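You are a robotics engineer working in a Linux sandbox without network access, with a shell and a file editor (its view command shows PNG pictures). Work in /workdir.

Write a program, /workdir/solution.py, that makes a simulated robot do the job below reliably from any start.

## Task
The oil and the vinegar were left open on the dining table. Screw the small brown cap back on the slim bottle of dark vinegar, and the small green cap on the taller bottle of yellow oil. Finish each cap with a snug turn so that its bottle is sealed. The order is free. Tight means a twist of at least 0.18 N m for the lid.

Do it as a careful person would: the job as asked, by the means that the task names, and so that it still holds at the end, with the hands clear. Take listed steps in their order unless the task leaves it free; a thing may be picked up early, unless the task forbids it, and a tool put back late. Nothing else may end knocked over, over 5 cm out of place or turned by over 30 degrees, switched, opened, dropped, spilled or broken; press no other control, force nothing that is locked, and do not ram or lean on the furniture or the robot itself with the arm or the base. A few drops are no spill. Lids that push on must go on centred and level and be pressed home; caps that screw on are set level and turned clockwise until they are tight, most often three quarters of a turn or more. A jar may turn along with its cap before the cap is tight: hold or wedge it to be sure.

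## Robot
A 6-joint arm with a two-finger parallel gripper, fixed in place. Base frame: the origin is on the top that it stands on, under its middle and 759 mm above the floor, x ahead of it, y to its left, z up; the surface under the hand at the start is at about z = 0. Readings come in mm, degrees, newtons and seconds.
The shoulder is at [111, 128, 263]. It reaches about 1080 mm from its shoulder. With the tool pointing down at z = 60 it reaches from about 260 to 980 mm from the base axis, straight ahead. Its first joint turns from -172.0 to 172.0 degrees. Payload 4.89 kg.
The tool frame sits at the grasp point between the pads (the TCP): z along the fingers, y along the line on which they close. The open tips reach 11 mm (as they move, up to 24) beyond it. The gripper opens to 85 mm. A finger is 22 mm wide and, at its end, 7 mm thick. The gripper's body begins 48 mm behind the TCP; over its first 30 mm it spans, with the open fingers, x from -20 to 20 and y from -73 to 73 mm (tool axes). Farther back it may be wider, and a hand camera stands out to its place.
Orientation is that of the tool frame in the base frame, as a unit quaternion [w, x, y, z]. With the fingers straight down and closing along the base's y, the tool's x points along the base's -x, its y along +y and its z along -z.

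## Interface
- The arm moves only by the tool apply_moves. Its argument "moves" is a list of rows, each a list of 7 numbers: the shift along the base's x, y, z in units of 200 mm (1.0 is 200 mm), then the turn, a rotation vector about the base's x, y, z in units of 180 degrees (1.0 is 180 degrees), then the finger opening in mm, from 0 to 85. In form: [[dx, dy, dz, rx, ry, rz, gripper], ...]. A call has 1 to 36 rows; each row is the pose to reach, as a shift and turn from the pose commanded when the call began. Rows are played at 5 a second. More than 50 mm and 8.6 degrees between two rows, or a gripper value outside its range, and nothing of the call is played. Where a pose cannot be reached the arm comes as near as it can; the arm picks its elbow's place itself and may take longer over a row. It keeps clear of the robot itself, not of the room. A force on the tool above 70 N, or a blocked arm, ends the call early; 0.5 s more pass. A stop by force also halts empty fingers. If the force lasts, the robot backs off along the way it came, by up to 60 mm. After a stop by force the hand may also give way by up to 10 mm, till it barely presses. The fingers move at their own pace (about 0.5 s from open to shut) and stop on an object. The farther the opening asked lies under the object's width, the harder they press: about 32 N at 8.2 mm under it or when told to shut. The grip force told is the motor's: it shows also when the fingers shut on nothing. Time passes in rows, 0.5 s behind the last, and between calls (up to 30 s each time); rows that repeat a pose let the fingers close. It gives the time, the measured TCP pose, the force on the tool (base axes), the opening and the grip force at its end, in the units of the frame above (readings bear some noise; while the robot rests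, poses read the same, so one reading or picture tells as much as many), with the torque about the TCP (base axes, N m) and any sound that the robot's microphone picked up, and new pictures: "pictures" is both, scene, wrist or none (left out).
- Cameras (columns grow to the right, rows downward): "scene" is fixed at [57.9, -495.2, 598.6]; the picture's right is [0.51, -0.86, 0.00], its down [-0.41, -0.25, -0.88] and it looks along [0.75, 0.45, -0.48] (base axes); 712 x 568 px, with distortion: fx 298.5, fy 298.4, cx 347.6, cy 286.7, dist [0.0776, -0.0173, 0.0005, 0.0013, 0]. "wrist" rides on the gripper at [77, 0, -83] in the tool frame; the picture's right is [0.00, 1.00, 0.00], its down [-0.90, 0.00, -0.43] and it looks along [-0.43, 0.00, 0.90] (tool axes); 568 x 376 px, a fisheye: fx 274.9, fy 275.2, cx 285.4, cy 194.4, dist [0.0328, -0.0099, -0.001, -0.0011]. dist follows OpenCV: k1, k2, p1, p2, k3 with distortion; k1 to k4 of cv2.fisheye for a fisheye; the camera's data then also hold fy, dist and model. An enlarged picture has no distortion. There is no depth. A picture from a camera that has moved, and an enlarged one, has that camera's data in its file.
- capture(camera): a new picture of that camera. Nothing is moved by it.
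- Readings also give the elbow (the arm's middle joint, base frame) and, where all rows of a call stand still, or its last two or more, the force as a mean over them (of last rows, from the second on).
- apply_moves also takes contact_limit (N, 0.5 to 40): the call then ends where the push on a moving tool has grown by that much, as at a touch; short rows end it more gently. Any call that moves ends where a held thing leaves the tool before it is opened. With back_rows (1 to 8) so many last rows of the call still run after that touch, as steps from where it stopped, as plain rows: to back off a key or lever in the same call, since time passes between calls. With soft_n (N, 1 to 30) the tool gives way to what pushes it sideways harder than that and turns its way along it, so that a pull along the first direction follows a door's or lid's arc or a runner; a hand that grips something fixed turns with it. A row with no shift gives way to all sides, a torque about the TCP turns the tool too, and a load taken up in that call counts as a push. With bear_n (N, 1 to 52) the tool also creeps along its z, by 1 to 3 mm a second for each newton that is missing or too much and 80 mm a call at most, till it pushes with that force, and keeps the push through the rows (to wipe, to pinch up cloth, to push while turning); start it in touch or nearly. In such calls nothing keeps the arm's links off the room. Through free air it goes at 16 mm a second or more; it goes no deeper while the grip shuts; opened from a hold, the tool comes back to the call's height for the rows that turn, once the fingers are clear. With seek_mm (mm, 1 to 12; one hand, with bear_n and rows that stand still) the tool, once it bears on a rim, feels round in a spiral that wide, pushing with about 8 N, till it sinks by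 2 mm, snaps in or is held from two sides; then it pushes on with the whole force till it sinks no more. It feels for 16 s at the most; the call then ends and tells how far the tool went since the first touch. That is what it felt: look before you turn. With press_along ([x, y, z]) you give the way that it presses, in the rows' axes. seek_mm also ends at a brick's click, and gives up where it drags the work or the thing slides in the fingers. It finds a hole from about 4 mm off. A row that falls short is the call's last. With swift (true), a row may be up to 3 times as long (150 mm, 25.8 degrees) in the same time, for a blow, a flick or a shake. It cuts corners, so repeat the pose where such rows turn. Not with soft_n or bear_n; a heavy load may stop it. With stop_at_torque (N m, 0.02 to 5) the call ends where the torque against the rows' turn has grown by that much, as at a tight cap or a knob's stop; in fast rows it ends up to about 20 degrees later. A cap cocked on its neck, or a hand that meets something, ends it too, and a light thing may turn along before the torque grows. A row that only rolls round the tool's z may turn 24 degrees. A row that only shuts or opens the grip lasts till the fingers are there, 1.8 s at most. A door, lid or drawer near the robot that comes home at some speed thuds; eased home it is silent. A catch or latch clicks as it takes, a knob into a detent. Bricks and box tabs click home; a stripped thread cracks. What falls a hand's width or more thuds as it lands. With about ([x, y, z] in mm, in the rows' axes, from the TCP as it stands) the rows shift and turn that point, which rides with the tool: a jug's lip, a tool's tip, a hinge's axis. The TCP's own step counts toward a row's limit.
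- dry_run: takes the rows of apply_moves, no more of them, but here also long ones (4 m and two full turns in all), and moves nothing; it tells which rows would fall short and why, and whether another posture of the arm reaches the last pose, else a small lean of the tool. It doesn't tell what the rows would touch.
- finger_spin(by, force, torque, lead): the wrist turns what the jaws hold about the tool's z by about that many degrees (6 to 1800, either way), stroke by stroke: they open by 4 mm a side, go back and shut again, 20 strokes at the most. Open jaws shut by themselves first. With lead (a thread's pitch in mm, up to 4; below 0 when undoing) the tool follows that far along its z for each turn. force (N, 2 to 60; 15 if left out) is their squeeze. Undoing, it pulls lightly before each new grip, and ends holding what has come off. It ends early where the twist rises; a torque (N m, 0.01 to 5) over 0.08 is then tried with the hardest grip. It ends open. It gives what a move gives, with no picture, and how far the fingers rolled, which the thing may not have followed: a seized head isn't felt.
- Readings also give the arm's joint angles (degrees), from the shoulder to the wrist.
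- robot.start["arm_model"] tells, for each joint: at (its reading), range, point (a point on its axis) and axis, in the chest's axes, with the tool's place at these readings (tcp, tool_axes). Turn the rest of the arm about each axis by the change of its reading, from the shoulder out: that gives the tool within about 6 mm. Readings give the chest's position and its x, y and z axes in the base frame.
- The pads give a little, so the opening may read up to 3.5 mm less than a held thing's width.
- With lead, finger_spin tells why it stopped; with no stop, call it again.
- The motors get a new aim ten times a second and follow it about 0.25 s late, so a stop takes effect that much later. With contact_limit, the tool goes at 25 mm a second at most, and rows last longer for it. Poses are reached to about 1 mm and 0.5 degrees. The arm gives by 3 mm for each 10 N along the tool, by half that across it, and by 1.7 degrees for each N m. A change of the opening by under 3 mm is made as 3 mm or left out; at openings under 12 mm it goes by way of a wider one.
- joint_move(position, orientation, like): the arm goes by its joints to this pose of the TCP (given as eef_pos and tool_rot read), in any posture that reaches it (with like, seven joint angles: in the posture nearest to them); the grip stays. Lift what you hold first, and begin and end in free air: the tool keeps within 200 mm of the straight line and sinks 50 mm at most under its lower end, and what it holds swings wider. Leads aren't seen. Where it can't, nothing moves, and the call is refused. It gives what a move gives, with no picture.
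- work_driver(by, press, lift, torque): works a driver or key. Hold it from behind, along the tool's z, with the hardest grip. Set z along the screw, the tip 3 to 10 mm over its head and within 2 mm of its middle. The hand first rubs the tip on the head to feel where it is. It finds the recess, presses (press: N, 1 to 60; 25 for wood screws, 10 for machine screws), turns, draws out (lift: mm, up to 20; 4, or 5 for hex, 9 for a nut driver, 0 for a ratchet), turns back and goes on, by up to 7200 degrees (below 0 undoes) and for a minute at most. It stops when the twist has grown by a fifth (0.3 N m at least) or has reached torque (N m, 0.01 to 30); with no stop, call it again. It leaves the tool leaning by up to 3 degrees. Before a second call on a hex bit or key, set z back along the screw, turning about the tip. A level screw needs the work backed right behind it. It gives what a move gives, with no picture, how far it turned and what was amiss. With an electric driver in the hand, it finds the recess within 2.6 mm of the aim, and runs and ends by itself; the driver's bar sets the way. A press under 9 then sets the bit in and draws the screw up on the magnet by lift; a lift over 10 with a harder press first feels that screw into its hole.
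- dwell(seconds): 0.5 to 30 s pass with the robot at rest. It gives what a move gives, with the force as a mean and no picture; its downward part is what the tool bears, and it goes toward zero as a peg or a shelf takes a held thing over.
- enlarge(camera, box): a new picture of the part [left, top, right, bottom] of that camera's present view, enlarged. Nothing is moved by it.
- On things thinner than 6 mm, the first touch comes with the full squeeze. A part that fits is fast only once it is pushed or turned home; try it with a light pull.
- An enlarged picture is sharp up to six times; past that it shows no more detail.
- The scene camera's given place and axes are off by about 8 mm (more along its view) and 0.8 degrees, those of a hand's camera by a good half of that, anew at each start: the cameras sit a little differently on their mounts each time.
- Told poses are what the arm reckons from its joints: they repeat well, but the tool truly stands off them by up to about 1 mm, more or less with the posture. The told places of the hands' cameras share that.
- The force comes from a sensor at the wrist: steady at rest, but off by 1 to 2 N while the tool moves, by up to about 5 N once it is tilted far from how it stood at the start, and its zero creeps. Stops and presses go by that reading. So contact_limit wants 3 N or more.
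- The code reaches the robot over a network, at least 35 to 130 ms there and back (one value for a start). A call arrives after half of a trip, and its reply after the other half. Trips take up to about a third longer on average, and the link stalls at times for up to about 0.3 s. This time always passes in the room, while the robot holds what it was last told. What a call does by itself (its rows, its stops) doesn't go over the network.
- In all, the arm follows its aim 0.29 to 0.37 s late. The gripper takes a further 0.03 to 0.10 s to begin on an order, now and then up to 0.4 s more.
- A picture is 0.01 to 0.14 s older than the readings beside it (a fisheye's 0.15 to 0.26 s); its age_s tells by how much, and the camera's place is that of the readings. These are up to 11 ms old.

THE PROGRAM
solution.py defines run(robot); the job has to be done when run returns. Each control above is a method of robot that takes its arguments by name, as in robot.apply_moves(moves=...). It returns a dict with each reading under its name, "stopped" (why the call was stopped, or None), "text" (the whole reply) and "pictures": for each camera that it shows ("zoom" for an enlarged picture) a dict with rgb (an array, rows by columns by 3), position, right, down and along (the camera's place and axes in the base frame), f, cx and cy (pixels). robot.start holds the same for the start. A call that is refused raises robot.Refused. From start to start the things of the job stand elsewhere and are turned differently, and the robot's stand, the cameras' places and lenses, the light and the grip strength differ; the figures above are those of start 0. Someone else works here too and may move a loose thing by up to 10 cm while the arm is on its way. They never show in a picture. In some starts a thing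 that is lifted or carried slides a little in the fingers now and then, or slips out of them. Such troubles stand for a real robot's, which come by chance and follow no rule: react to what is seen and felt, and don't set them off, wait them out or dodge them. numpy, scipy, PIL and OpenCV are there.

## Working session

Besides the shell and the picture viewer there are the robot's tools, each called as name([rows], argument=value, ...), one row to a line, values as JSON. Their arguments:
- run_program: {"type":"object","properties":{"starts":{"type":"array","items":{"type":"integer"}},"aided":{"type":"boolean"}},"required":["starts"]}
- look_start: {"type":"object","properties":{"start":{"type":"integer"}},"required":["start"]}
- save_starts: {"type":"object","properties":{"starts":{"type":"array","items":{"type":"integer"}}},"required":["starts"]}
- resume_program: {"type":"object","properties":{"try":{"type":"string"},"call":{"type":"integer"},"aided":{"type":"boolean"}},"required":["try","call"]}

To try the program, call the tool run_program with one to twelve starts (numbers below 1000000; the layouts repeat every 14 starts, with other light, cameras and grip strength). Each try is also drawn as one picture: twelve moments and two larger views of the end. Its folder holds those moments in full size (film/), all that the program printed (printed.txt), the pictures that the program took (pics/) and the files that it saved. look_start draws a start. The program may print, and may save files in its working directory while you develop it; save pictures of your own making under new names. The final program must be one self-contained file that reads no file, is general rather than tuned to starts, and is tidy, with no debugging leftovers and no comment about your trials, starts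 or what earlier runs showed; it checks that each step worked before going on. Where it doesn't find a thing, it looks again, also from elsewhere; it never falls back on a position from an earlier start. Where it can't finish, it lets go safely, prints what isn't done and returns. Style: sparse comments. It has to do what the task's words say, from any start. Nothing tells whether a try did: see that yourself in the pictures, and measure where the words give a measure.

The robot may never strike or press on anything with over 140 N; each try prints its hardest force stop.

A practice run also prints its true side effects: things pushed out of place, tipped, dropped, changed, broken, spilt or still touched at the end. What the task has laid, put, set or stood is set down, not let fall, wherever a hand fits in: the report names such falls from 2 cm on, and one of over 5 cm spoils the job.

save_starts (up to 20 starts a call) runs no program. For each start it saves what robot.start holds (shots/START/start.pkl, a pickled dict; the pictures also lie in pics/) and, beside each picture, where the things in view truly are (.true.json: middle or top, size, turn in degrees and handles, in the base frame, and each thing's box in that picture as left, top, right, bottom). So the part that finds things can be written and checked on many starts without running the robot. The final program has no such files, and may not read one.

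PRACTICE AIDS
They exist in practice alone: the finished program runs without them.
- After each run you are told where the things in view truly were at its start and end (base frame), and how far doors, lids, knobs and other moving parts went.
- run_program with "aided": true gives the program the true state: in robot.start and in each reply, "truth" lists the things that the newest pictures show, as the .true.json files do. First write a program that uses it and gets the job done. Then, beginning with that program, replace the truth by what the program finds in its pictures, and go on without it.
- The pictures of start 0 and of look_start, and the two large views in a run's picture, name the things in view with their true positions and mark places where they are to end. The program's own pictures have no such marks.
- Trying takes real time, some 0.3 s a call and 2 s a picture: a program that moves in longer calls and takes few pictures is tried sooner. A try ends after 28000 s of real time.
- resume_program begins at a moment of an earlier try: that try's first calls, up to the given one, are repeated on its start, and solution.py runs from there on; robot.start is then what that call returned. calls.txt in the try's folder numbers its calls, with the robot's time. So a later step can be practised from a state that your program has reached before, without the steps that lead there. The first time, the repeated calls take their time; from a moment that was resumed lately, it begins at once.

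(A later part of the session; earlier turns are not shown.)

View /workdir/v/a.png

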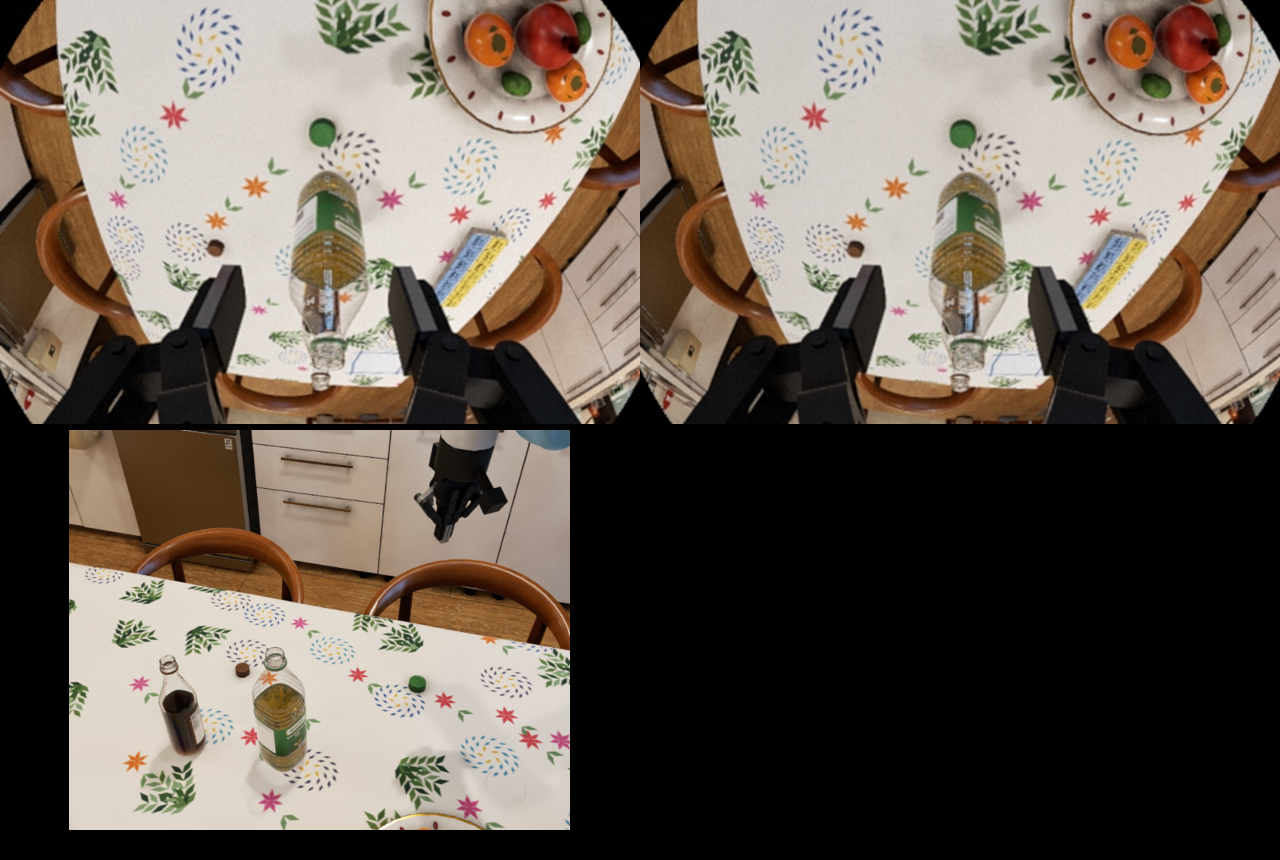

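```bash
cd /workdir && ls && wc -l src/*.py && cat src/a_head.py src/b_view.py src/c_arm.py
```

```text
__pycache__
cache15.pkl
cmp.sh
dev_common.py
dev_data.py
dev_run.py
exp_collect.py
exp_pipe.py
kin.py
last.sh
lib0.py
mounts.pkl
pics
res.sh
runs
shots
solution.py
src
start0
t_cal.py
t_cap.py
t_cap2.py
t_col.py
t_dir.py
t_find.py
t_kin.py
t_neck0.py
t_plan.py
t_prof.py
t_stay.py
t_zoom.py
tile.py
use_dev.sh
v
   62 src/a_head.py
  101 src/b_view.py
  199 src/c_arm.py
   50 src/d_calib.py
  185 src/e_find.py
   81 src/f_plan.py
  117 src/g_eyes.py
  179 src/h_job.py
  974 total
"""Screws the brown cap on the vinegar bottle and the green cap on the oil bottle.

Lengths are in mm and angles in degrees, in the base frame unless said otherwise.
"""
from dataclasses import dataclass
from itertools import combinations

import cv2
import numpy as np
from scipy import ndimage
from scipy.optimize import least_squares
from scipy.spatial.transform import Rotation

UP = np.array([0.0, 0.0, 1.0])
SAFE_Z = 335.0  # height of the TCP at which a held cap passes over both bottles
HOLD = 27.5  # height of the TCP over the lower edge of a held cap
HOVER = 50.0  # gap between a held cap and the neck while both are measured


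class Failed(Exception):
    """A step did not work."""


def unit(v):
    return v / np.linalg.norm(v, axis=-1, keepdims=True)


def wrap(angle):
    return (angle + 180.0) % 360.0 - 180.0


def heading(angle):
    return np.array([np.cos(np.radians(angle)), np.sin(np.radians(angle)), 0.0])


def bearing(v):
    return np.degrees(np.arctan2(v[1], v[0]))


def at(xy, z):
    return np.array([xy[0], xy[1], z], float)


def turn(vector):
    return Rotation.from_rotvec(vector, degrees=True).as_matrix()


def turn_vector(matrix):
    return Rotation.from_matrix(matrix).as_rotvec(degrees=True)


def tilt(axis):
    """The angle between an axis and the vertical."""
    return np.degrees(np.arccos(min(1.0, abs(axis[2]))))


def tool_axes(yaw, lean=0.0):
    """Fingers down with the camera towards yaw; a positive lean lowers the camera's side."""
    out = heading(yaw)
    side = np.cross(out, UP)
    return np.column_stack([out, side, -UP]) @ turn([0.0, -lean, 0.0])


class View:
    """A picture with its camera. A hand camera's view shares the calibration of its mount."""

    def __init__(self, picture, mount=None):
        self.rgb = picture["rgb"].astype(np.float32)
        self.told_place = np.array(picture["position"], float)
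        told = np.column_stack([picture[key] for key in ("right", "down", "along")])
        self.told_axes = Rotation.from_matrix(told).as_matrix()
        self.focal = np.array([picture["f"], picture.get("fy", picture["f"])])
        self.centre = np.array([picture["cx"], picture["cy"]]) - 0.5
        self.model = picture.get("model")
        self.dist = picture.get("dist")
        self.mount = np.zeros(6) if mount is None else mount
        self.usable = np.ones(self.rgb.shape[:2], np.float32)

    @property
    def place(self):
        return self.told_place + self.told_axes @ self.mount[:3]

    @property
    def axes(self):
        return self.told_axes @ turn(self.mount[3:])

    def project(self, points):
        local = (points - self.place) @ self.axes
        depth = np.maximum(local[..., 2:], 1e-3)
        flat = local[..., :2] / depth
        r2 = np.maximum((flat ** 2).sum(-1, keepdims=True), 1e-12)
        if self.model == "fisheye":
            angle = np.arctan(np.sqrt(r2))
            flat = flat * angle * np.polyval([*self.dist[::-1], 1], angle ** 2) / np.sqrt(r2)
        elif self.model == "radial":
            k1, k2, p1, p2, k3 = self.dist
            r2 = np.minimum(r2, 3.0)
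            x, y = flat[..., :1], flat[..., 1:]
            flat = flat * np.polyval([k3, k2, k1, 1], r2) + np.concatenate(
                [2 * p1 * x * y + p2 * (r2 + 2 * x * x), p1 * (r2 + 2 * y * y) + 2 * p2 * x * y], -1)
        return flat * self.focal + self.centre

    def rays(self, pixels):
        """Directions of a hand camera's pixels."""
        flat = (pixels - self.centre) / self.focal
        if self.model == "fisheye":
            bent = angle = np.maximum(np.linalg.norm(flat, axis=-1, keepdims=True), 1e-9)
            for _ in range(5):
                angle = bent / np.polyval([*self.dist[::-1], 1], angle ** 2)
            flat = flat * np.tan(np.minimum(angle, 1.5)) / bent
        return unit(np.concatenate([flat, np.ones_like(flat[..., :1])], -1)) @ self.axes.T

    def ground(self, pixels, z=0.0):
        rays = self.rays(pixels)
        return self.place + rays * (z - self.place[2]) / rays[..., 2:]

    def sample(self, image, points):
        """Values of an image of this view at points in space; zero outside of it."""
        pixels = self.project(points)
        count = pixels[..., 0].size
        grid = np.full((count // 1024 + 1, 1024, 2), -9.0, np.float32)
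        grid.reshape(-1, 2)[:count] = np.clip(pixels.reshape(-1, 2), -9, 9999)
        values = cv2.remap(image, grid, None, cv2.INTER_LINEAR)
        return values.reshape(-1, *image.shape[2:])[:count].reshape(points.shape[:-1] + image.shape[2:])

    def sees(self, points):
        return self.sample(self.usable, points) > 0.99

    def hide_hand(self, place, axes, opening):
        """Marks the fingers and the lens's dark corners as unusable."""
        rows, columns = np.indices(self.usable.shape)
        rays = self.rays(np.dstack([columns, rows]))
        free = rays @ self.axes[:, 2] > np.cos(np.radians(57))
        eye, rays = (self.place - place) @ axes, rays @ axes
        for x in (15.0, 0.0, -15.0):
            hit = eye + rays * (x - eye[0]) / np.minimum(rays[..., :1], -1e-6)
            y, z = np.abs(hit[..., 1]), hit[..., 2]
            tips = 32.0 if opening < 80 else 20.0
            free &= ~((z < tips) & (y < 85) & ((y > opening / 2 - 9) | (z < -30)))
        self.usable = free.astype(np.float32)

    def cloth(self):
        bright, dim = self.rgb.max(-1), self.rgb.min(-1)
        return (bright > 110) & (dim > 0.7 * bright)

    def white(self):
        """The tablecloth's colour in this picture."""
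        pixels = self.rgb[self.cloth() & (self.usable > 0)]
        if len(pixels) < 500:
            return np.full(3, 200.0, np.float32)
        return np.median(pixels[pixels[:, 1] >= np.median(pixels[:, 1])], axis=0)


def table_direction(views, arm):
    """The azimuth in which the tablecloth runs farthest from the robot's stand."""
    azimuths = np.arange(-150.0, 151.0, 3.0)
    points = np.array([[arm.around(a, r, 0.0) for r in range(350, 1201, 15)] for a in azimuths])
    seen = sum(view.sees(points).astype(float) for view in views)
    white = sum(view.sample(view.cloth().astype(np.float32), points) * view.sees(points) for view in views)
    share = ndimage.uniform_filter((white + 0.04) / (seen + 0.1), (3, 9))
    run = (share * np.minimum.accumulate(np.minimum(share, 0.5), axis=1))[:, 12:].mean(1)
    return azimuths[np.argmax(ndimage.gaussian_filter1d(run, 5, mode="constant"))]


class Arm:
    """Moves the tool and knows where the links of the arm are."""

    UPPER, FORE, WRIST, HAND = 425.0, 392.0, 100.0, 242.0
    ELBOW_OFFSET, WRIST_OFFSET = 7.0, 134.0
    ROLL_LIMIT = 168.0
    # Spheres (x, y, z, radius) in the tool frame: body, wrist flange and camera.
    BODY = np.array([[0, 0, -z, 44] for z in range(100, 261, 20)]
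                    + [[0, y, -z, 25] for y in (-25, 0, 25) for z in (60, 80)]
                    + [[45, 0, -105, 22], [65, 0, -100, 24], [82, 0, -95, 27]], float)

    def __init__(self, robot):
        self.robot = robot
        self.state = robot.start
        self.opening = 85.0
        self.hub = np.add(robot.start["chest position"], robot.start["arm_model"]["point"][0])

    @property
    def place(self):
        return np.array(self.state["eef_pos"], float)

    @property
    def axes(self):
        return Rotation.from_quat(np.roll(self.state["tool_rot"], -1)).as_matrix()

    @property
    def pose(self):
        return self.place, self.axes

    @property
    def force(self):
        return np.array(self.state.get("mean force", self.state["ft_force"]), float)

    def around(self, azimuth, radius, z):
        return at(self.hub + radius * heading(azimuth), z)

    def polar(self, place):
        offset = np.asarray(place)[:2] - self.hub[:2]
        return bearing(offset), np.linalg.norm(offset)

    def facing(self, place):
        """The first joint's angle with the wrist above this place."""
        azimuth, radius = self.polar(place)
        return azimuth - np.degrees(np.arcsin(min(1.0, self.WRIST_OFFSET / radius)))

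    def yaw_for(self, place, roll):
        return self.facing(place) + 180.0 - roll

    def posture(self, place, axes):
        """Spare reach, roll of the last joint, and the elbow and three wrist points."""
        wrist3 = place - self.HAND * axes[:, 2]
        out = heading(self.facing(wrist3))
        side = np.cross(UP, out)
        along = unit(np.cross(axes[:, 2], side))
        wrist2 = wrist3 - self.WRIST * along
        wrist1 = wrist2 - (self.WRIST_OFFSET - self.ELBOW_OFFSET) * side
        root = self.hub + self.ELBOW_OFFSET * side
        span = np.linalg.norm(wrist1 - root)
        ahead = (wrist1 - root) / span
        foot = (span ** 2 + self.UPPER ** 2 - self.FORE ** 2) / (2 * span)
        rise = np.sqrt(max(self.UPPER ** 2 - foot ** 2, 0.0))
        elbow = root + foot * ahead + rise * np.cross(ahead, side)
        roll = np.degrees(np.arctan2(along @ axes[:, 1], -along @ axes[:, 0]))
        spare = min(self.UPPER + self.FORE - span, span - 200.0)
        return spare, roll, (elbow, wrist1, wrist2, wrist3)

    def spheres(self, place, axes, opening):
        elbow, wrist1, wrist2, wrist3 = self.posture(place, axes)[2]
        side, along = unit(wrist2 - wrist1), unit(wrist3 - wrist2)
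        links = np.vstack([np.linspace(elbow, wrist1, 14),
                           np.linspace(wrist1 - 20 * side, wrist2, 7),
                           np.linspace(wrist2 - 20 * along, wrist3, 6)])
        half = opening / 2
        fingers = [[0, s * y, z, r] for s in (-1, 1) for y, z, r in (
            (half + 3, 12, 12), (half + 6, -5, 13), (half + 12, -25, 16),
            (half / 2 + 30, -48, 19), (52, -68, 21))]
        hand = np.vstack([self.BODY, fingers])
        return (np.vstack([links, place + hand[:, :3] @ axes.T]),
                np.concatenate([np.full(len(links), 45.0), hand[:, 3]]))

    def rows(self, poses, origin):
        """The rows that lead through these poses from the pose origin."""
        rows, last = [], np.zeros(3)
        for place, axes in poses:
            vector = turn_vector(axes @ origin[1].T)
            if np.linalg.norm(vector - last) > 180:
                vector -= 360 * unit(vector)
            rows.append([*map(float, (place - origin[0]) / 200), *map(float, vector / 180), float(self.opening)])
            last = vector
        return rows

    def play(self, rows, **options):
        """Plays rows and tells whether they ran to their end."""
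        self.state = self.robot.apply_moves(moves=rows, **options)
        return not self.state["stopped"] and "out of reach" not in self.state["text"]

    def stand(self, rows=2, **options):
        return self.play([[0.0] * 6 + [float(self.opening)]] * rows, **options)

    def grip(self, opening):
        self.opening = opening
        self.stand(3)
        return self.state["width"]

    def way(self, start, goal, swing=False, step=35.0):
        """Poses along a line, or an arc around the base; the last joint stays inside its range."""
        (place0, axes0), (place1, axes1) = start, goal
        (azimuth0, radius0), (azimuth1, radius1) = self.polar(place0), self.polar(place1)
        guess = self.facing(place1) - self.facing(place0) - self.posture(*goal)[1] + self.posture(*start)[1]
        yawed = guess + wrap(bearing(axes1[:, 1]) - bearing(axes0[:, 1]) - guess)
        rest = turn_vector(turn(-yawed * UP) @ axes1 @ axes0.T)
        length = np.linalg.norm(place1 - place0)
        if swing:
            length = np.linalg.norm([np.radians(azimuth1 - azimuth0) * max(radius0, radius1),
                                     radius1 - radius0, place1[2] - place0[2]])
        count = int(max(length / step, (abs(yawed) + np.linalg.norm(rest)) / 7.5)) + 1
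        poses = []
        for t in np.arange(1, count + 1) / count:
            place = place0 + t * (place1 - place0)
            if swing:
                place = self.around(azimuth0 + t * (azimuth1 - azimuth0), radius0 + t * (radius1 - radius0), place[2])
            poses.append((place, turn(t * yawed * UP) @ turn(t * rest) @ axes0))
        return poses

    def follow(self, poses, **options):
        origin = self.pose
        for first in range(0, len(poses), 20):
            part = poses[first:first + 20]
            if not self.play(self.rows(part + part[-1:] * (first + 20 >= len(poses)), origin), **options):
                return False
            origin = part[-1]
        return True

    def move(self, place, axes=None, step=35.0, **options):
        goal = np.asarray(place, float), self.axes if axes is None else axes
        return self.follow(self.way(self.pose, goal, step=step), **options)

    def settle(self, place, axes):
        """Moves to a pose and takes out what is left of the error."""
        for _ in range(3):
            self.must(self.move(place, axes))
            if np.linalg.norm(self.place - place) < 0.6 and np.linalg.norm(turn_vector(axes @ self.axes.T)) < 0.5:
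                break

    def can_follow(self, poses):
        if min(self.posture(*pose)[0] for pose in poses) < 2:
            return False
        few = poses[::-1][::len(poses) // 34 + 1][::-1]
        try:
            return "would fall short" not in self.robot.dry_run(moves=self.rows(few, self.pose))["text"]
        except self.robot.Refused:
            return False

    def rise(self):
        """Lifts the hand over the bottles; at the end of its reach it draws in as well."""
        if self.place[2] < SAFE_Z - 3:
            azimuth, radius = self.polar(self.place)
            while self.posture(self.around(azimuth, radius, SAFE_Z), self.axes)[0] < 5 and radius > 600:
                radius -= 5
            self.must(self.move(self.around(azimuth, radius, SAFE_Z)))

    def route(self, goal, onward=()):
        """A way above the bottles to a pose, round the camera's mast if need be, or None."""
        for detour in (None, (760, 430), (620, 350), (450, 560), (330, 450)):
            stops = [self.pose, goal]
            if detour:
                corners = [self.around(self.polar(end[0])[0], *detour) for end in stops]
                roll = np.clip(self.posture(*goal)[1], -150, 150)
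                stops[1:1] = [(corner, tool_axes(self.yaw_for(corner, roll))) for corner in corners]
            poses = [pose for leg in zip(stops, stops[1:]) for pose in self.way(*leg, swing=True)]
            if self.can_follow(poses + list(onward)):
                return poses
        return None

    def travel(self, place, axes):
        self.rise()
        poses = self.route((place, axes))
        if not poses:
            raise Failed("the arm found no way")
        self.must(self.follow(poses))

    def must(self, done):
        if not done:
            raise Failed(self.state["stopped"] or "the arm fell short of a pose")

    def press(self, force, rows=4):
        """Bears down with the held cap and gives way sideways, so that the bottle stands flat."""
        self.stand(rows, bear_n=force, soft_n=1, press_along=[0, 0, -1])

    def twist(self, angle, force, torque):
        """Turns clockwise about the vertical while bearing down. Gives the angle and whether the torque rose."""
        count = int(abs(angle) / 6.5) + 1
        rows = [[0, 0, 0, 0, 0, float(-angle * k / count / 180), 0] for k in [*range(1, count + 1), count]]
        before = self.state["joint angles"][-1]
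        done = self.play(rows, bear_n=force, soft_n=1, press_along=[0, 0, -1], stop_at_torque=torque)
        rose = "torque" in (self.state["stopped"] or "")
        self.must(done or rose)
        return self.state["joint angles"][-1] - before, rose
```

```bash
cd /workdir && cat src/d_calib.py src/e_find.py
```

```text
def plane(centre, half, step, z):
    """A square grid of points, with x along its columns."""
    ticks = np.arange(-half, half + step / 2, step)
    x, y = np.meshgrid(centre[0] + ticks, centre[1] + ticks)
    return np.dstack([x, y, np.full_like(x, z)])


def vertex(before, middle, after):
    return 0.5 * (before - after) / min(before - 2 * middle + after, -1e-9)


def peak(score):
    """Column, row and height of the highest point, to a fraction of a cell."""
    inner = score[1:-1, 1:-1]
    row, column = np.add(np.unravel_index(np.argmax(inner), inner.shape), 1)
    shift = np.clip([vertex(*score[row, column - 1:column + 2]), vertex(*score[row - 1:row + 2, column])], -1, 1)
    return np.array([column, row]) + shift, score[row, column]


def cloth_matches(first, second, step=2.0, size=15, reach=10):
    """Pixels of two views that show the same spots of the tablecloth's print."""
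    middle = (first.place + second.place) / 2
    grid = plane(middle, 1.1 * min(first.place[2], second.place[2]) + 100, step, 0.0)
    images = [cv2.GaussianBlur(np.log(v.sample(v.rgb.min(-1), grid) + 40), (0, 0), 1.0) for v in (first, second)]
    good = first.sees(grid) & second.sees(grid)
    good = ndimage.minimum_filter(good, 2 * (size + reach) + 3, mode="constant")
    for view in (first, second):
        good &= cv2.blur(view.sample(view.cloth().astype(np.float32), grid), (2 * size, 2 * size)) > 0.6
    corners = cv2.goodFeaturesToTrack(images[0], 60, 0.03, size, mask=good.astype(np.uint8), blockSize=size)
    pairs = []
    for x, y in [] if corners is None else corners[:, 0].astype(int):
        wide = size + reach
        score = cv2.matchTemplate(images[1][y - wide:y + wide + 1, x - wide:x + wide + 1],
                                  images[0][y - size:y + size + 1, x - size:x + size + 1], cv2.TM_CCOEFF_NORMED)
        found, height = peak(score)
        if height > 0.88:
            pairs.append([first.project(grid[y, x]), second.project(grid[y, x] + at((found - reach) * step, 0))])
    return np.array(pairs).reshape(-1, 2, 2)


def calibrate(mount, matches):
    """Sets the hand camera's offset on its mount so that all views agree about the tablecloth."""
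    def misfit(values):
        mount[:] = values
        gaps = [(a.ground(pixels[:, 0]) - b.ground(pixels[:, 1]))[:, :2].ravel() for a, b, pixels in matches]
        return np.concatenate([*gaps, values[:3] / 5.0, values[3:] / 0.5])

    mount[:] = least_squares(misfit, mount.copy(), loss="cauchy", f_scale=0.7, diff_step=None).x


def band(value, low, high, soft):
    """One between low and high, fading to zero within soft outside."""
    return np.clip(np.minimum(value - low, high - value) / soft + 1, 0, 1).astype(np.float32)


@dataclass(frozen=True)
class Colour:
    """Ranges of hue, saturation and value, with the tablecloth as white."""
    hue: tuple
    saturation: tuple
    value: tuple

    def match(self, view, white=None):
        white = view.white() if white is None else white
        hue, saturation, value = cv2.split(cv2.cvtColor(view.rgb / white, cv2.COLOR_RGB2HSV))
        middle, half = np.mean(self.hue), np.ptp(self.hue) / 2
        return (band(wrap(hue - middle), -half, half, 6) * band(saturation, *self.saturation, 0.08)
                * band(value, *self.value, 0.1))


@dataclass(frozen=True)
class Cap:
    name: str
    colour: Colour
    radius: float
    height: float = 18.0

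    @property
    def patch(self):
        """Height and radius of the patch of colour that is seen from above."""
        return 12.0, self.radius


@dataclass(frozen=True)
class Bottle:
    name: str
    colour: Colour
    patch: tuple
    cap: Cap
    top: float
    rim: tuple
    collar: float
    outline: tuple


GREEN = Cap("green cap", Colour((105, 150), (0.2, 0.75), (0.15, 0.8)), 18.5)
BROWN = Cap("brown cap", Colour((8, 29), (0.2, 0.66), (0.15, 0.72)), 16.0)
VINEGAR = Bottle("vinegar bottle", Colour((-180, 180), (0, 1), (0, 0.28)), patch=(125.0, 28.0), cap=BROWN,
                 top=233.0, rim=(10.0, 12.7), collar=14.5, outline=((0, 33), (150, 33), (200, 17), (238, 17)))
OIL = Bottle("oil bottle", Colour((37, 58), (0.4, 1), (0.25, 0.75)), patch=(155.0, 40.0), cap=GREEN,
             top=273.0, rim=(13.6, 15.1), collar=16.8, outline=((0, 50), (205, 50), (250, 20), (278, 20)))
BOTTLES = (VINEGAR, OIL)


def disc(inner, outer, step):
    reach = int(outer / step) + 1
    radius = step * np.hypot(*np.mgrid[-reach:reach + 1, -reach:reach + 1])
    kernel = band(radius, inner + step / 2 if inner else -step, outer - step / 2, step)
    return kernel / kernel.sum()


def spot(thing, views, centre, half, step=4.0):
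    """Likely places of a thing on the table, the best first, by its patch of colour."""
    z, radius = thing.patch
    grid, floor = plane(centre, half, step, z), plane(centre, half, step, 0.0)
    core, around = disc(0, 0.8 * radius, step), disc(1.4 * radius, 2.0 * radius, step)
    score = weight = cloth = seen = 0.0
    for view in views:
        match = view.sample(thing.colour.match(view), grid)
        visible = cv2.filter2D(view.sees(grid).astype(np.float32), -1, core) > 0.95
        score = score + visible * (cv2.filter2D(match, -1, core) - 1.5 * cv2.filter2D(match, -1, around))
        weight = weight + visible
        visible = view.sees(floor)
        cloth = cloth + visible * view.sample(view.cloth().astype(np.float32), floor)
        seen = seen + visible
    near = disc(0, 70, step)
    on_table = cv2.filter2D(cloth, -1, near) / (cv2.filter2D(seen.astype(np.float32), -1, near) + 0.05)
    score = score / (weight + 0.4) * band(on_table, 0.4, 9, 0.15)
    tops = (score == ndimage.maximum_filter(score, int(60 / step))) & (score > 0.15)
    order = np.argsort(-score[tops])
    return list(zip(grid[tops][order, :2], score[tops][order]))


def slopes(image, step, blur, level):
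    """The gradient of an image, with all clear edges about equally strong."""
    smooth = cv2.GaussianBlur(image, (0, 0), blur / step)
    dy, dx = np.gradient(smooth, step)
    scale = np.hypot(dx, dy) + level
    return dx / scale, dy / scale


def arc(radius, step, middle=0.0, half=180.0):
    """Kernel of a thin arc around a bearing, and the directions out of its centre."""
    reach = int(radius / step) + 3
    y, x = step * np.mgrid[-reach:reach + 1, -reach:reach + 1]
    distance = np.hypot(x, y) + 1e-6
    kernel = band(distance, radius, radius, 1.5 * step) * (np.abs(wrap(np.degrees(np.arctan2(y, x)) - middle)) <= half)
    return kernel / kernel.sum(), x / distance, y / distance


def edge_score(gradient, radius, step, middle=0.0, half=180.0):
    """How well an arc at each place follows an edge that rises outwards."""
    kernel, x, y = arc(radius, step, middle, half)
    return cv2.filter2D(gradient[0], -1, kernel * x) + cv2.filter2D(gradient[1], -1, kernel * y)


def find_mouth(bottle, view, white, guess, step=0.2):
    """The axis of an open neck in an enlarged view, by its dark rim and its coloured collar, and its score."""
    grid = plane(guess, 40, step, bottle.top - 1.0)
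    near = bearing(view.place - at(guess, 0))
    gradient = slopes(np.log(view.sample(view.rgb.max(-1), grid) + 20), step, 0.25, 0.4)
    inner = -edge_score(gradient, bottle.rim[0], step)
    outer = edge_score(gradient, bottle.rim[1], step, near + 180, 80)
    tint = view.sample(bottle.cap.colour.match(view, white), grid - 16 * UP)
    collar = cv2.filter2D(tint, -1, arc(bottle.collar, step, near, 75)[0])
    found, score = peak((inner + outer + 0.5 * collar) * view.sees(grid))
    return grid[0, 0, :2] + found * step, score


def outline(cap, view, centre, axes, count=90):
    """Points of a cap's outline in its own frame, and their outward directions in the picture."""
    ring = np.array([heading(angle) for angle in range(0, 360, 4)])
    half = cap.height / 2
    body = np.vstack([(cap.radius - inset) * ring + z * UP
                      for inset, z in ((0.7, -half), (0.9, half - 0.8), (1.1, half - 0.2), (1.7, half))])
    pixels = view.project(centre + body @ axes.T)
    loop = cv2.convexHull(pixels.astype(np.float32), returnPoints=False)[:, 0]
    loop = np.append(loop, loop[0])
    run = np.append(0, np.cumsum(np.linalg.norm(np.diff(pixels[loop], axis=0), axis=1)))
    ticks = np.linspace(0, run[-1], count, endpoint=False)
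    points = np.column_stack([np.interp(ticks, run, body[loop, k]) for k in range(3)])
    pixels = view.project(centre + points @ axes.T)
    along = unit(np.roll(pixels, -1, 0) - np.roll(pixels, 1, 0))
    return points, np.column_stack([along[:, 1], -along[:, 0]])


def fit_cap(cap, view, white, centre, axes, spread, search, held=False):
    """Centre and axes of a cap in an enlarged view, and the share of its outline and colour that agree.

    spread is how far it may be off along its three axes and about its x and y.
    A held cap has the fingers on its y axis.
    """
    scale = view.focal[0] / np.linalg.norm(centre - view.place)
    grey = cv2.GaussianBlur(view.rgb.mean(-1), (0, 0), 0.2 * scale)
    dx, dy = slopes(np.log(grey + 15), 1 / scale, 0.2, 0.3)
    tint = cap.colour.match(view, white)

    def read(image, pixels):
        return ndimage.map_coordinates(image, [pixels[..., 1], pixels[..., 0]], order=1, mode="nearest")

    def pose(values):
        return centre + axes @ values[:3], axes @ turn([*values[3:], 0.0])

    def drawn(values, points):
        middle, frame = pose(values)
        return view.project(middle + points @ frame.T)

    def visible(values):
        points, normals = outline(cap, view, *pose(values))
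        keep = np.abs(points[:, 1]) < (0.85 if held else 2) * cap.radius
        return points[keep], normals[keep], drawn(values, points[keep])

    values = np.zeros(5)
    points, normals, pixels = visible(values)
    shifts = scale * plane((0, 0), search, 0.5, 0)[..., :2].reshape(-1, 1, 2)
    edges = read(dx, pixels + shifts) * normals[:, 0] + read(dy, pixels + shifts) * normals[:, 1]
    inside = read(tint, pixels + shifts - 2.5 * scale * normals)
    shift = shifts[np.argmax(edges.mean(1) + 0.5 * inside.mean(1))]
    for width in (1.5, 1.0, 0.6):
        ticks = scale * np.linspace(-width, width, 31)
        lines = (pixels + shift)[:, None] + ticks[:, None] * normals[:, None]
        rise = np.gradient(read(grey, lines), axis=1)
        found = lines[np.arange(len(lines)), np.argmax(rise, axis=1)]
        clear = read(dx, found) * normals[:, 0] + read(dy, found) * normals[:, 1] > 0.3

        def misfit(trial):
            gaps = ((drawn(trial, points) - found) * normals).sum(1) / scale
            return np.concatenate([gaps * clear / 0.25, 0.5 * trial / spread])

        fit = least_squares(misfit, values, loss="soft_l1")
        values, agree = fit.x, np.mean(clear & (np.abs(fit.fun[:-5]) < 2))
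        points, normals, pixels = visible(values)
        shift = 0.0
    return *pose(values), min(agree, 0.4 + read(tint, pixels - 3 * scale * normals).mean())
```

```bash
cd /workdir && cat src/f_plan.py src/g_eyes.py
```

```text
class Planner:
    """Chooses poses of the hand that the arm reaches and that keep clear of the bottles."""

    SPARE = 8.0

    def __init__(self, arm, places):
        self.arm = arm
        self.places = places

    def clearance(self, place, axes, opening, skip=None):
        centres, radii = self.arm.spheres(place, axes, opening)
        gap = np.inf
        for bottle in BOTTLES:
            if bottle is not skip and bottle in self.places:
                heights = np.linspace(0, bottle.outline[-1][0], 20)
                widths = np.interp(heights, *zip(*bottle.outline))
                across = np.linalg.norm(centres[:, :2] - self.places[bottle], axis=1)[:, None] - widths
                gap = min(gap, (np.hypot(np.maximum(across, 0), centres[:, 2:] - heights).min(1) - radii).min())
        return gap

    def reaches(self, place, axes):
        spare, roll, _ = self.arm.posture(place, axes)
        return spare >= self.SPARE and abs(roll) <= self.arm.ROLL_LIMIT

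    def axes(self, place, roll, lean):
        return tool_axes(self.arm.yaw_for(place, roll), lean)

    @staticmethod
    def above(place, axes, z=SAFE_Z):
        """The place at height z on the line along the fingers."""
        return place + axes[:, 2] * (z - place[2]) / axes[2, 2]

    def hover(self, bottle, place):
        return at(place, bottle.top + HOLD + HOVER)

    def least_lean(self, bottle, place):
        """The smallest lean with which the hand can hold a cap over a bottle and see its mouth."""
        high = at(place, max(self.hover(bottle, place)[2], SAFE_Z) + 15)
        for lean in range(5, 41):
            if self.reaches(high, self.axes(high, 0, lean)):
                return lean
        raise Failed(f"the {bottle.name} is out of reach")

    def roll_over(self, bottle, place, lean):
        """The roll with the most room for setting a cap on a bottle."""
        low, high = at(place, bottle.top + 5), at(place, max(self.hover(bottle, place)[2], SAFE_Z))
        options = [(min(self.clearance(low, self.axes(low, roll, lean), 50, bottle), 25) - 0.05 * abs(roll), roll)
                   for roll in range(-150, 151, 10) if self.reaches(high, self.axes(high, roll, lean))]
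        if not options:
            raise Failed(f"the {bottle.name} is out of reach with this grip")
        return max(options)[1]

    def picks(self, place, opening, least):
        """Tool axes for coming down on a place, the best first."""
        options = []
        for lean in range(least, max(least + 1, 27), 5):
            for roll in range(-160, 161, 10):
                axes = self.axes(place, roll, lean)
                line = np.linspace(place, self.above(place, axes), 9)
                if self.reaches(line[0], axes) and self.reaches(line[-1], axes):
                    gap = min(self.clearance(point, axes, opening) for point in line)
                    if gap > 8:
                        options.append((min(gap, 40) - 0.8 * lean - 0.02 * abs(roll), axes))
        return [axes for _, axes in sorted(options, key=lambda option: -option[0])]

    def stroke(self, bottle, place):
        """Lean, first roll and last roll of the longest free turn of the hand round a cap."""
        rolls = np.arange(-160, 161, 5)
        options = []
        for lean in range(0, 31, 3):
            poses = [self.axes(place, roll, lean) for roll in rolls]
            free = [self.reaches(place + 30 * UP, axes) and self.clearance(place, axes, 50, bottle) > 8
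                    for axes in poses]
            for run, in ndimage.find_objects(ndimage.label(free)[0]):
                first, last = rolls[run.start], rolls[run.stop - 1]
                options.append((min(last - first, 100) - 3 * lean, lean, first, last))
        if not options or max(options)[3] - max(options)[2] < 25:
            raise Failed(f"no room to turn the {bottle.cap.name}")
        return max(options)[1:]


class Eyes:
    """Finds the bottles and caps with the hand camera and keeps their places."""

    # Azimuth from the table's middle, radius, height and roll of each look; more looks only if needed.
    ROUNDS = (((0, 560, 470, 0), (-8, 680, 440, -100), (0, 780, 430, 0), (8, 680, 440, 100)),
              ((22, 740, 430, 20), (22, 480, 430, 0), (-22, 480, 430, 0), (-22, 740, 430, -20)))

    def __init__(self, arm):
        self.arm = arm
        self.mount = np.zeros(6)
        self.places = {}
        self.planner = Planner(arm, self.places)
        self.azimuth = None
        self.mistaken = []

    def look(self):
        self.arm.stand(1)
        view = View(self.arm.robot.capture(camera="wrist")["pictures"]["wrist"], self.mount)
        view.hide_hand(*self.arm.pose, self.arm.state["width"])
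        return view

    def zoom(self, view, point, size):
        """An enlarged view of so many mm round a point of the present view."""
        half = int(view.focal[0] * size / 2 / np.linalg.norm(point - view.place)) + 1
        limit = np.array(view.usable.shape[::-1]) - half - 1
        x, y = map(int, np.clip(view.project(point), half, limit))
        reply = self.arm.robot.enlarge(camera="wrist", box=[x - half, y - half, x + half, y + half])
        return View(reply["pictures"]["zoom"], self.mount)

    def look_from(self, azimuth, radius, z, roll):
        place = self.arm.around(azimuth, radius, z)
        self.arm.rise()
        poses = self.arm.route((place, self.planner.axes(place, roll, 0)))
        if poses:
            self.arm.must(self.arm.follow(poses))
        return self.look()

    def face_table(self):
        """Turns to the table, and gives the last view of it."""
        views = [View(self.arm.robot.start["pictures"][camera]) for camera in ("scene", "wrist")]
        views[1].hide_hand(*self.arm.pose, self.arm.state["width"])
        for _ in range(4):
            azimuth = table_direction(views, self.arm)
            if len(views) > 2 and abs(azimuth - self.azimuth) <= 12:
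                break
            self.azimuth = azimuth
            views.append(self.look_from(azimuth, *self.ROUNDS[0][0][1:]))
        return views[-1]

    def survey(self, things):
        """Looks over the table for these things."""
        first = self.azimuth is None
        views = [self.face_table()] if first else []
        for stations in self.ROUNDS:
            views += [self.look_from(self.azimuth + turned, *rest) for turned, *rest in stations[len(views) == 1:]]
            if first:
                matches = [(a, b, cloth_matches(a, b)) for a, b in combinations(views, 2)]
                calibrate(self.mount, [match for match in matches if len(match[2])])
            best = {thing: self.likeliest(thing, views) for thing in things}
            if all(score > 0.6 for _, score in best.values()):
                break
        for thing, (place, score) in best.items():
            self.places.pop(thing, None)
            if score > 0.25:
                self.places[thing] = place

    def likeliest(self, thing, views):
        options = [(None, 0.0)]
        for place, score in spot(thing, views, self.arm.around(self.azimuth, 650, 0), 600):
            doubts = sum(other is thing and np.linalg.norm(place - wrong) < 25 for other, wrong in self.mistaken)
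            if 240 < self.arm.polar(place)[1] < 1020:
                options.append((place, score - 0.2 * doubts))
        return max(options, key=lambda option: option[1])

    def place_of(self, thing):
        if thing not in self.places:
            raise Failed(f"the {thing.name} was not found")
        return self.places[thing]

    def missing(self, thing):
        self.mistaken.append((thing, self.places[thing]))
        return Failed(f"the {thing.name} is not where it was seen")

    def moved(self, view):
        """Tells whether a bottle that this view should show has left its place."""
        for bottle in BOTTLES:
            place = self.places.get(bottle)
            if place is not None and view.sees(plane(place, bottle.patch[1], 4, bottle.patch[0])).all():
                if all(np.linalg.norm(found - place) > 25 for found, _ in spot(bottle, [view], place, 200)):
                    return True
        return False

    def mouth(self, bottle, lean=None):
        """Hovers over a bottle till two looks agree about its mouth, and gives the last view."""
        place = self.place_of(bottle)
        lean = lean or self.planner.least_lean(bottle, place)
        axes = self.planner.axes(place, self.planner.roll_over(bottle, place, lean), lean)
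        self.arm.travel(self.planner.hover(bottle, place) + 25 * UP, axes)
        for count in range(4):
            view = self.look()
            found, score = find_mouth(bottle, self.zoom(view, at(place, bottle.top - 6), 75), view.white(), place)
            if score < 0.7:
                break
            if count and np.linalg.norm(found - place) < 2:
                self.places[bottle] = found
                return view
            place = found
            self.arm.must(self.arm.move(self.planner.hover(bottle, place), axes))
        raise self.missing(bottle)

    def cap(self, cap, view, centre, axes, spread, search, held=False):
        """Centre and axes of a cap near this pose, or None."""
        zoom = self.zoom(view, centre, 2 * (cap.radius + search) + 16)
        *pose, share = fit_cap(cap, zoom, view.white(), centre, axes, np.array(spread), search, held)
        return pose if share > 0.65 else None
```

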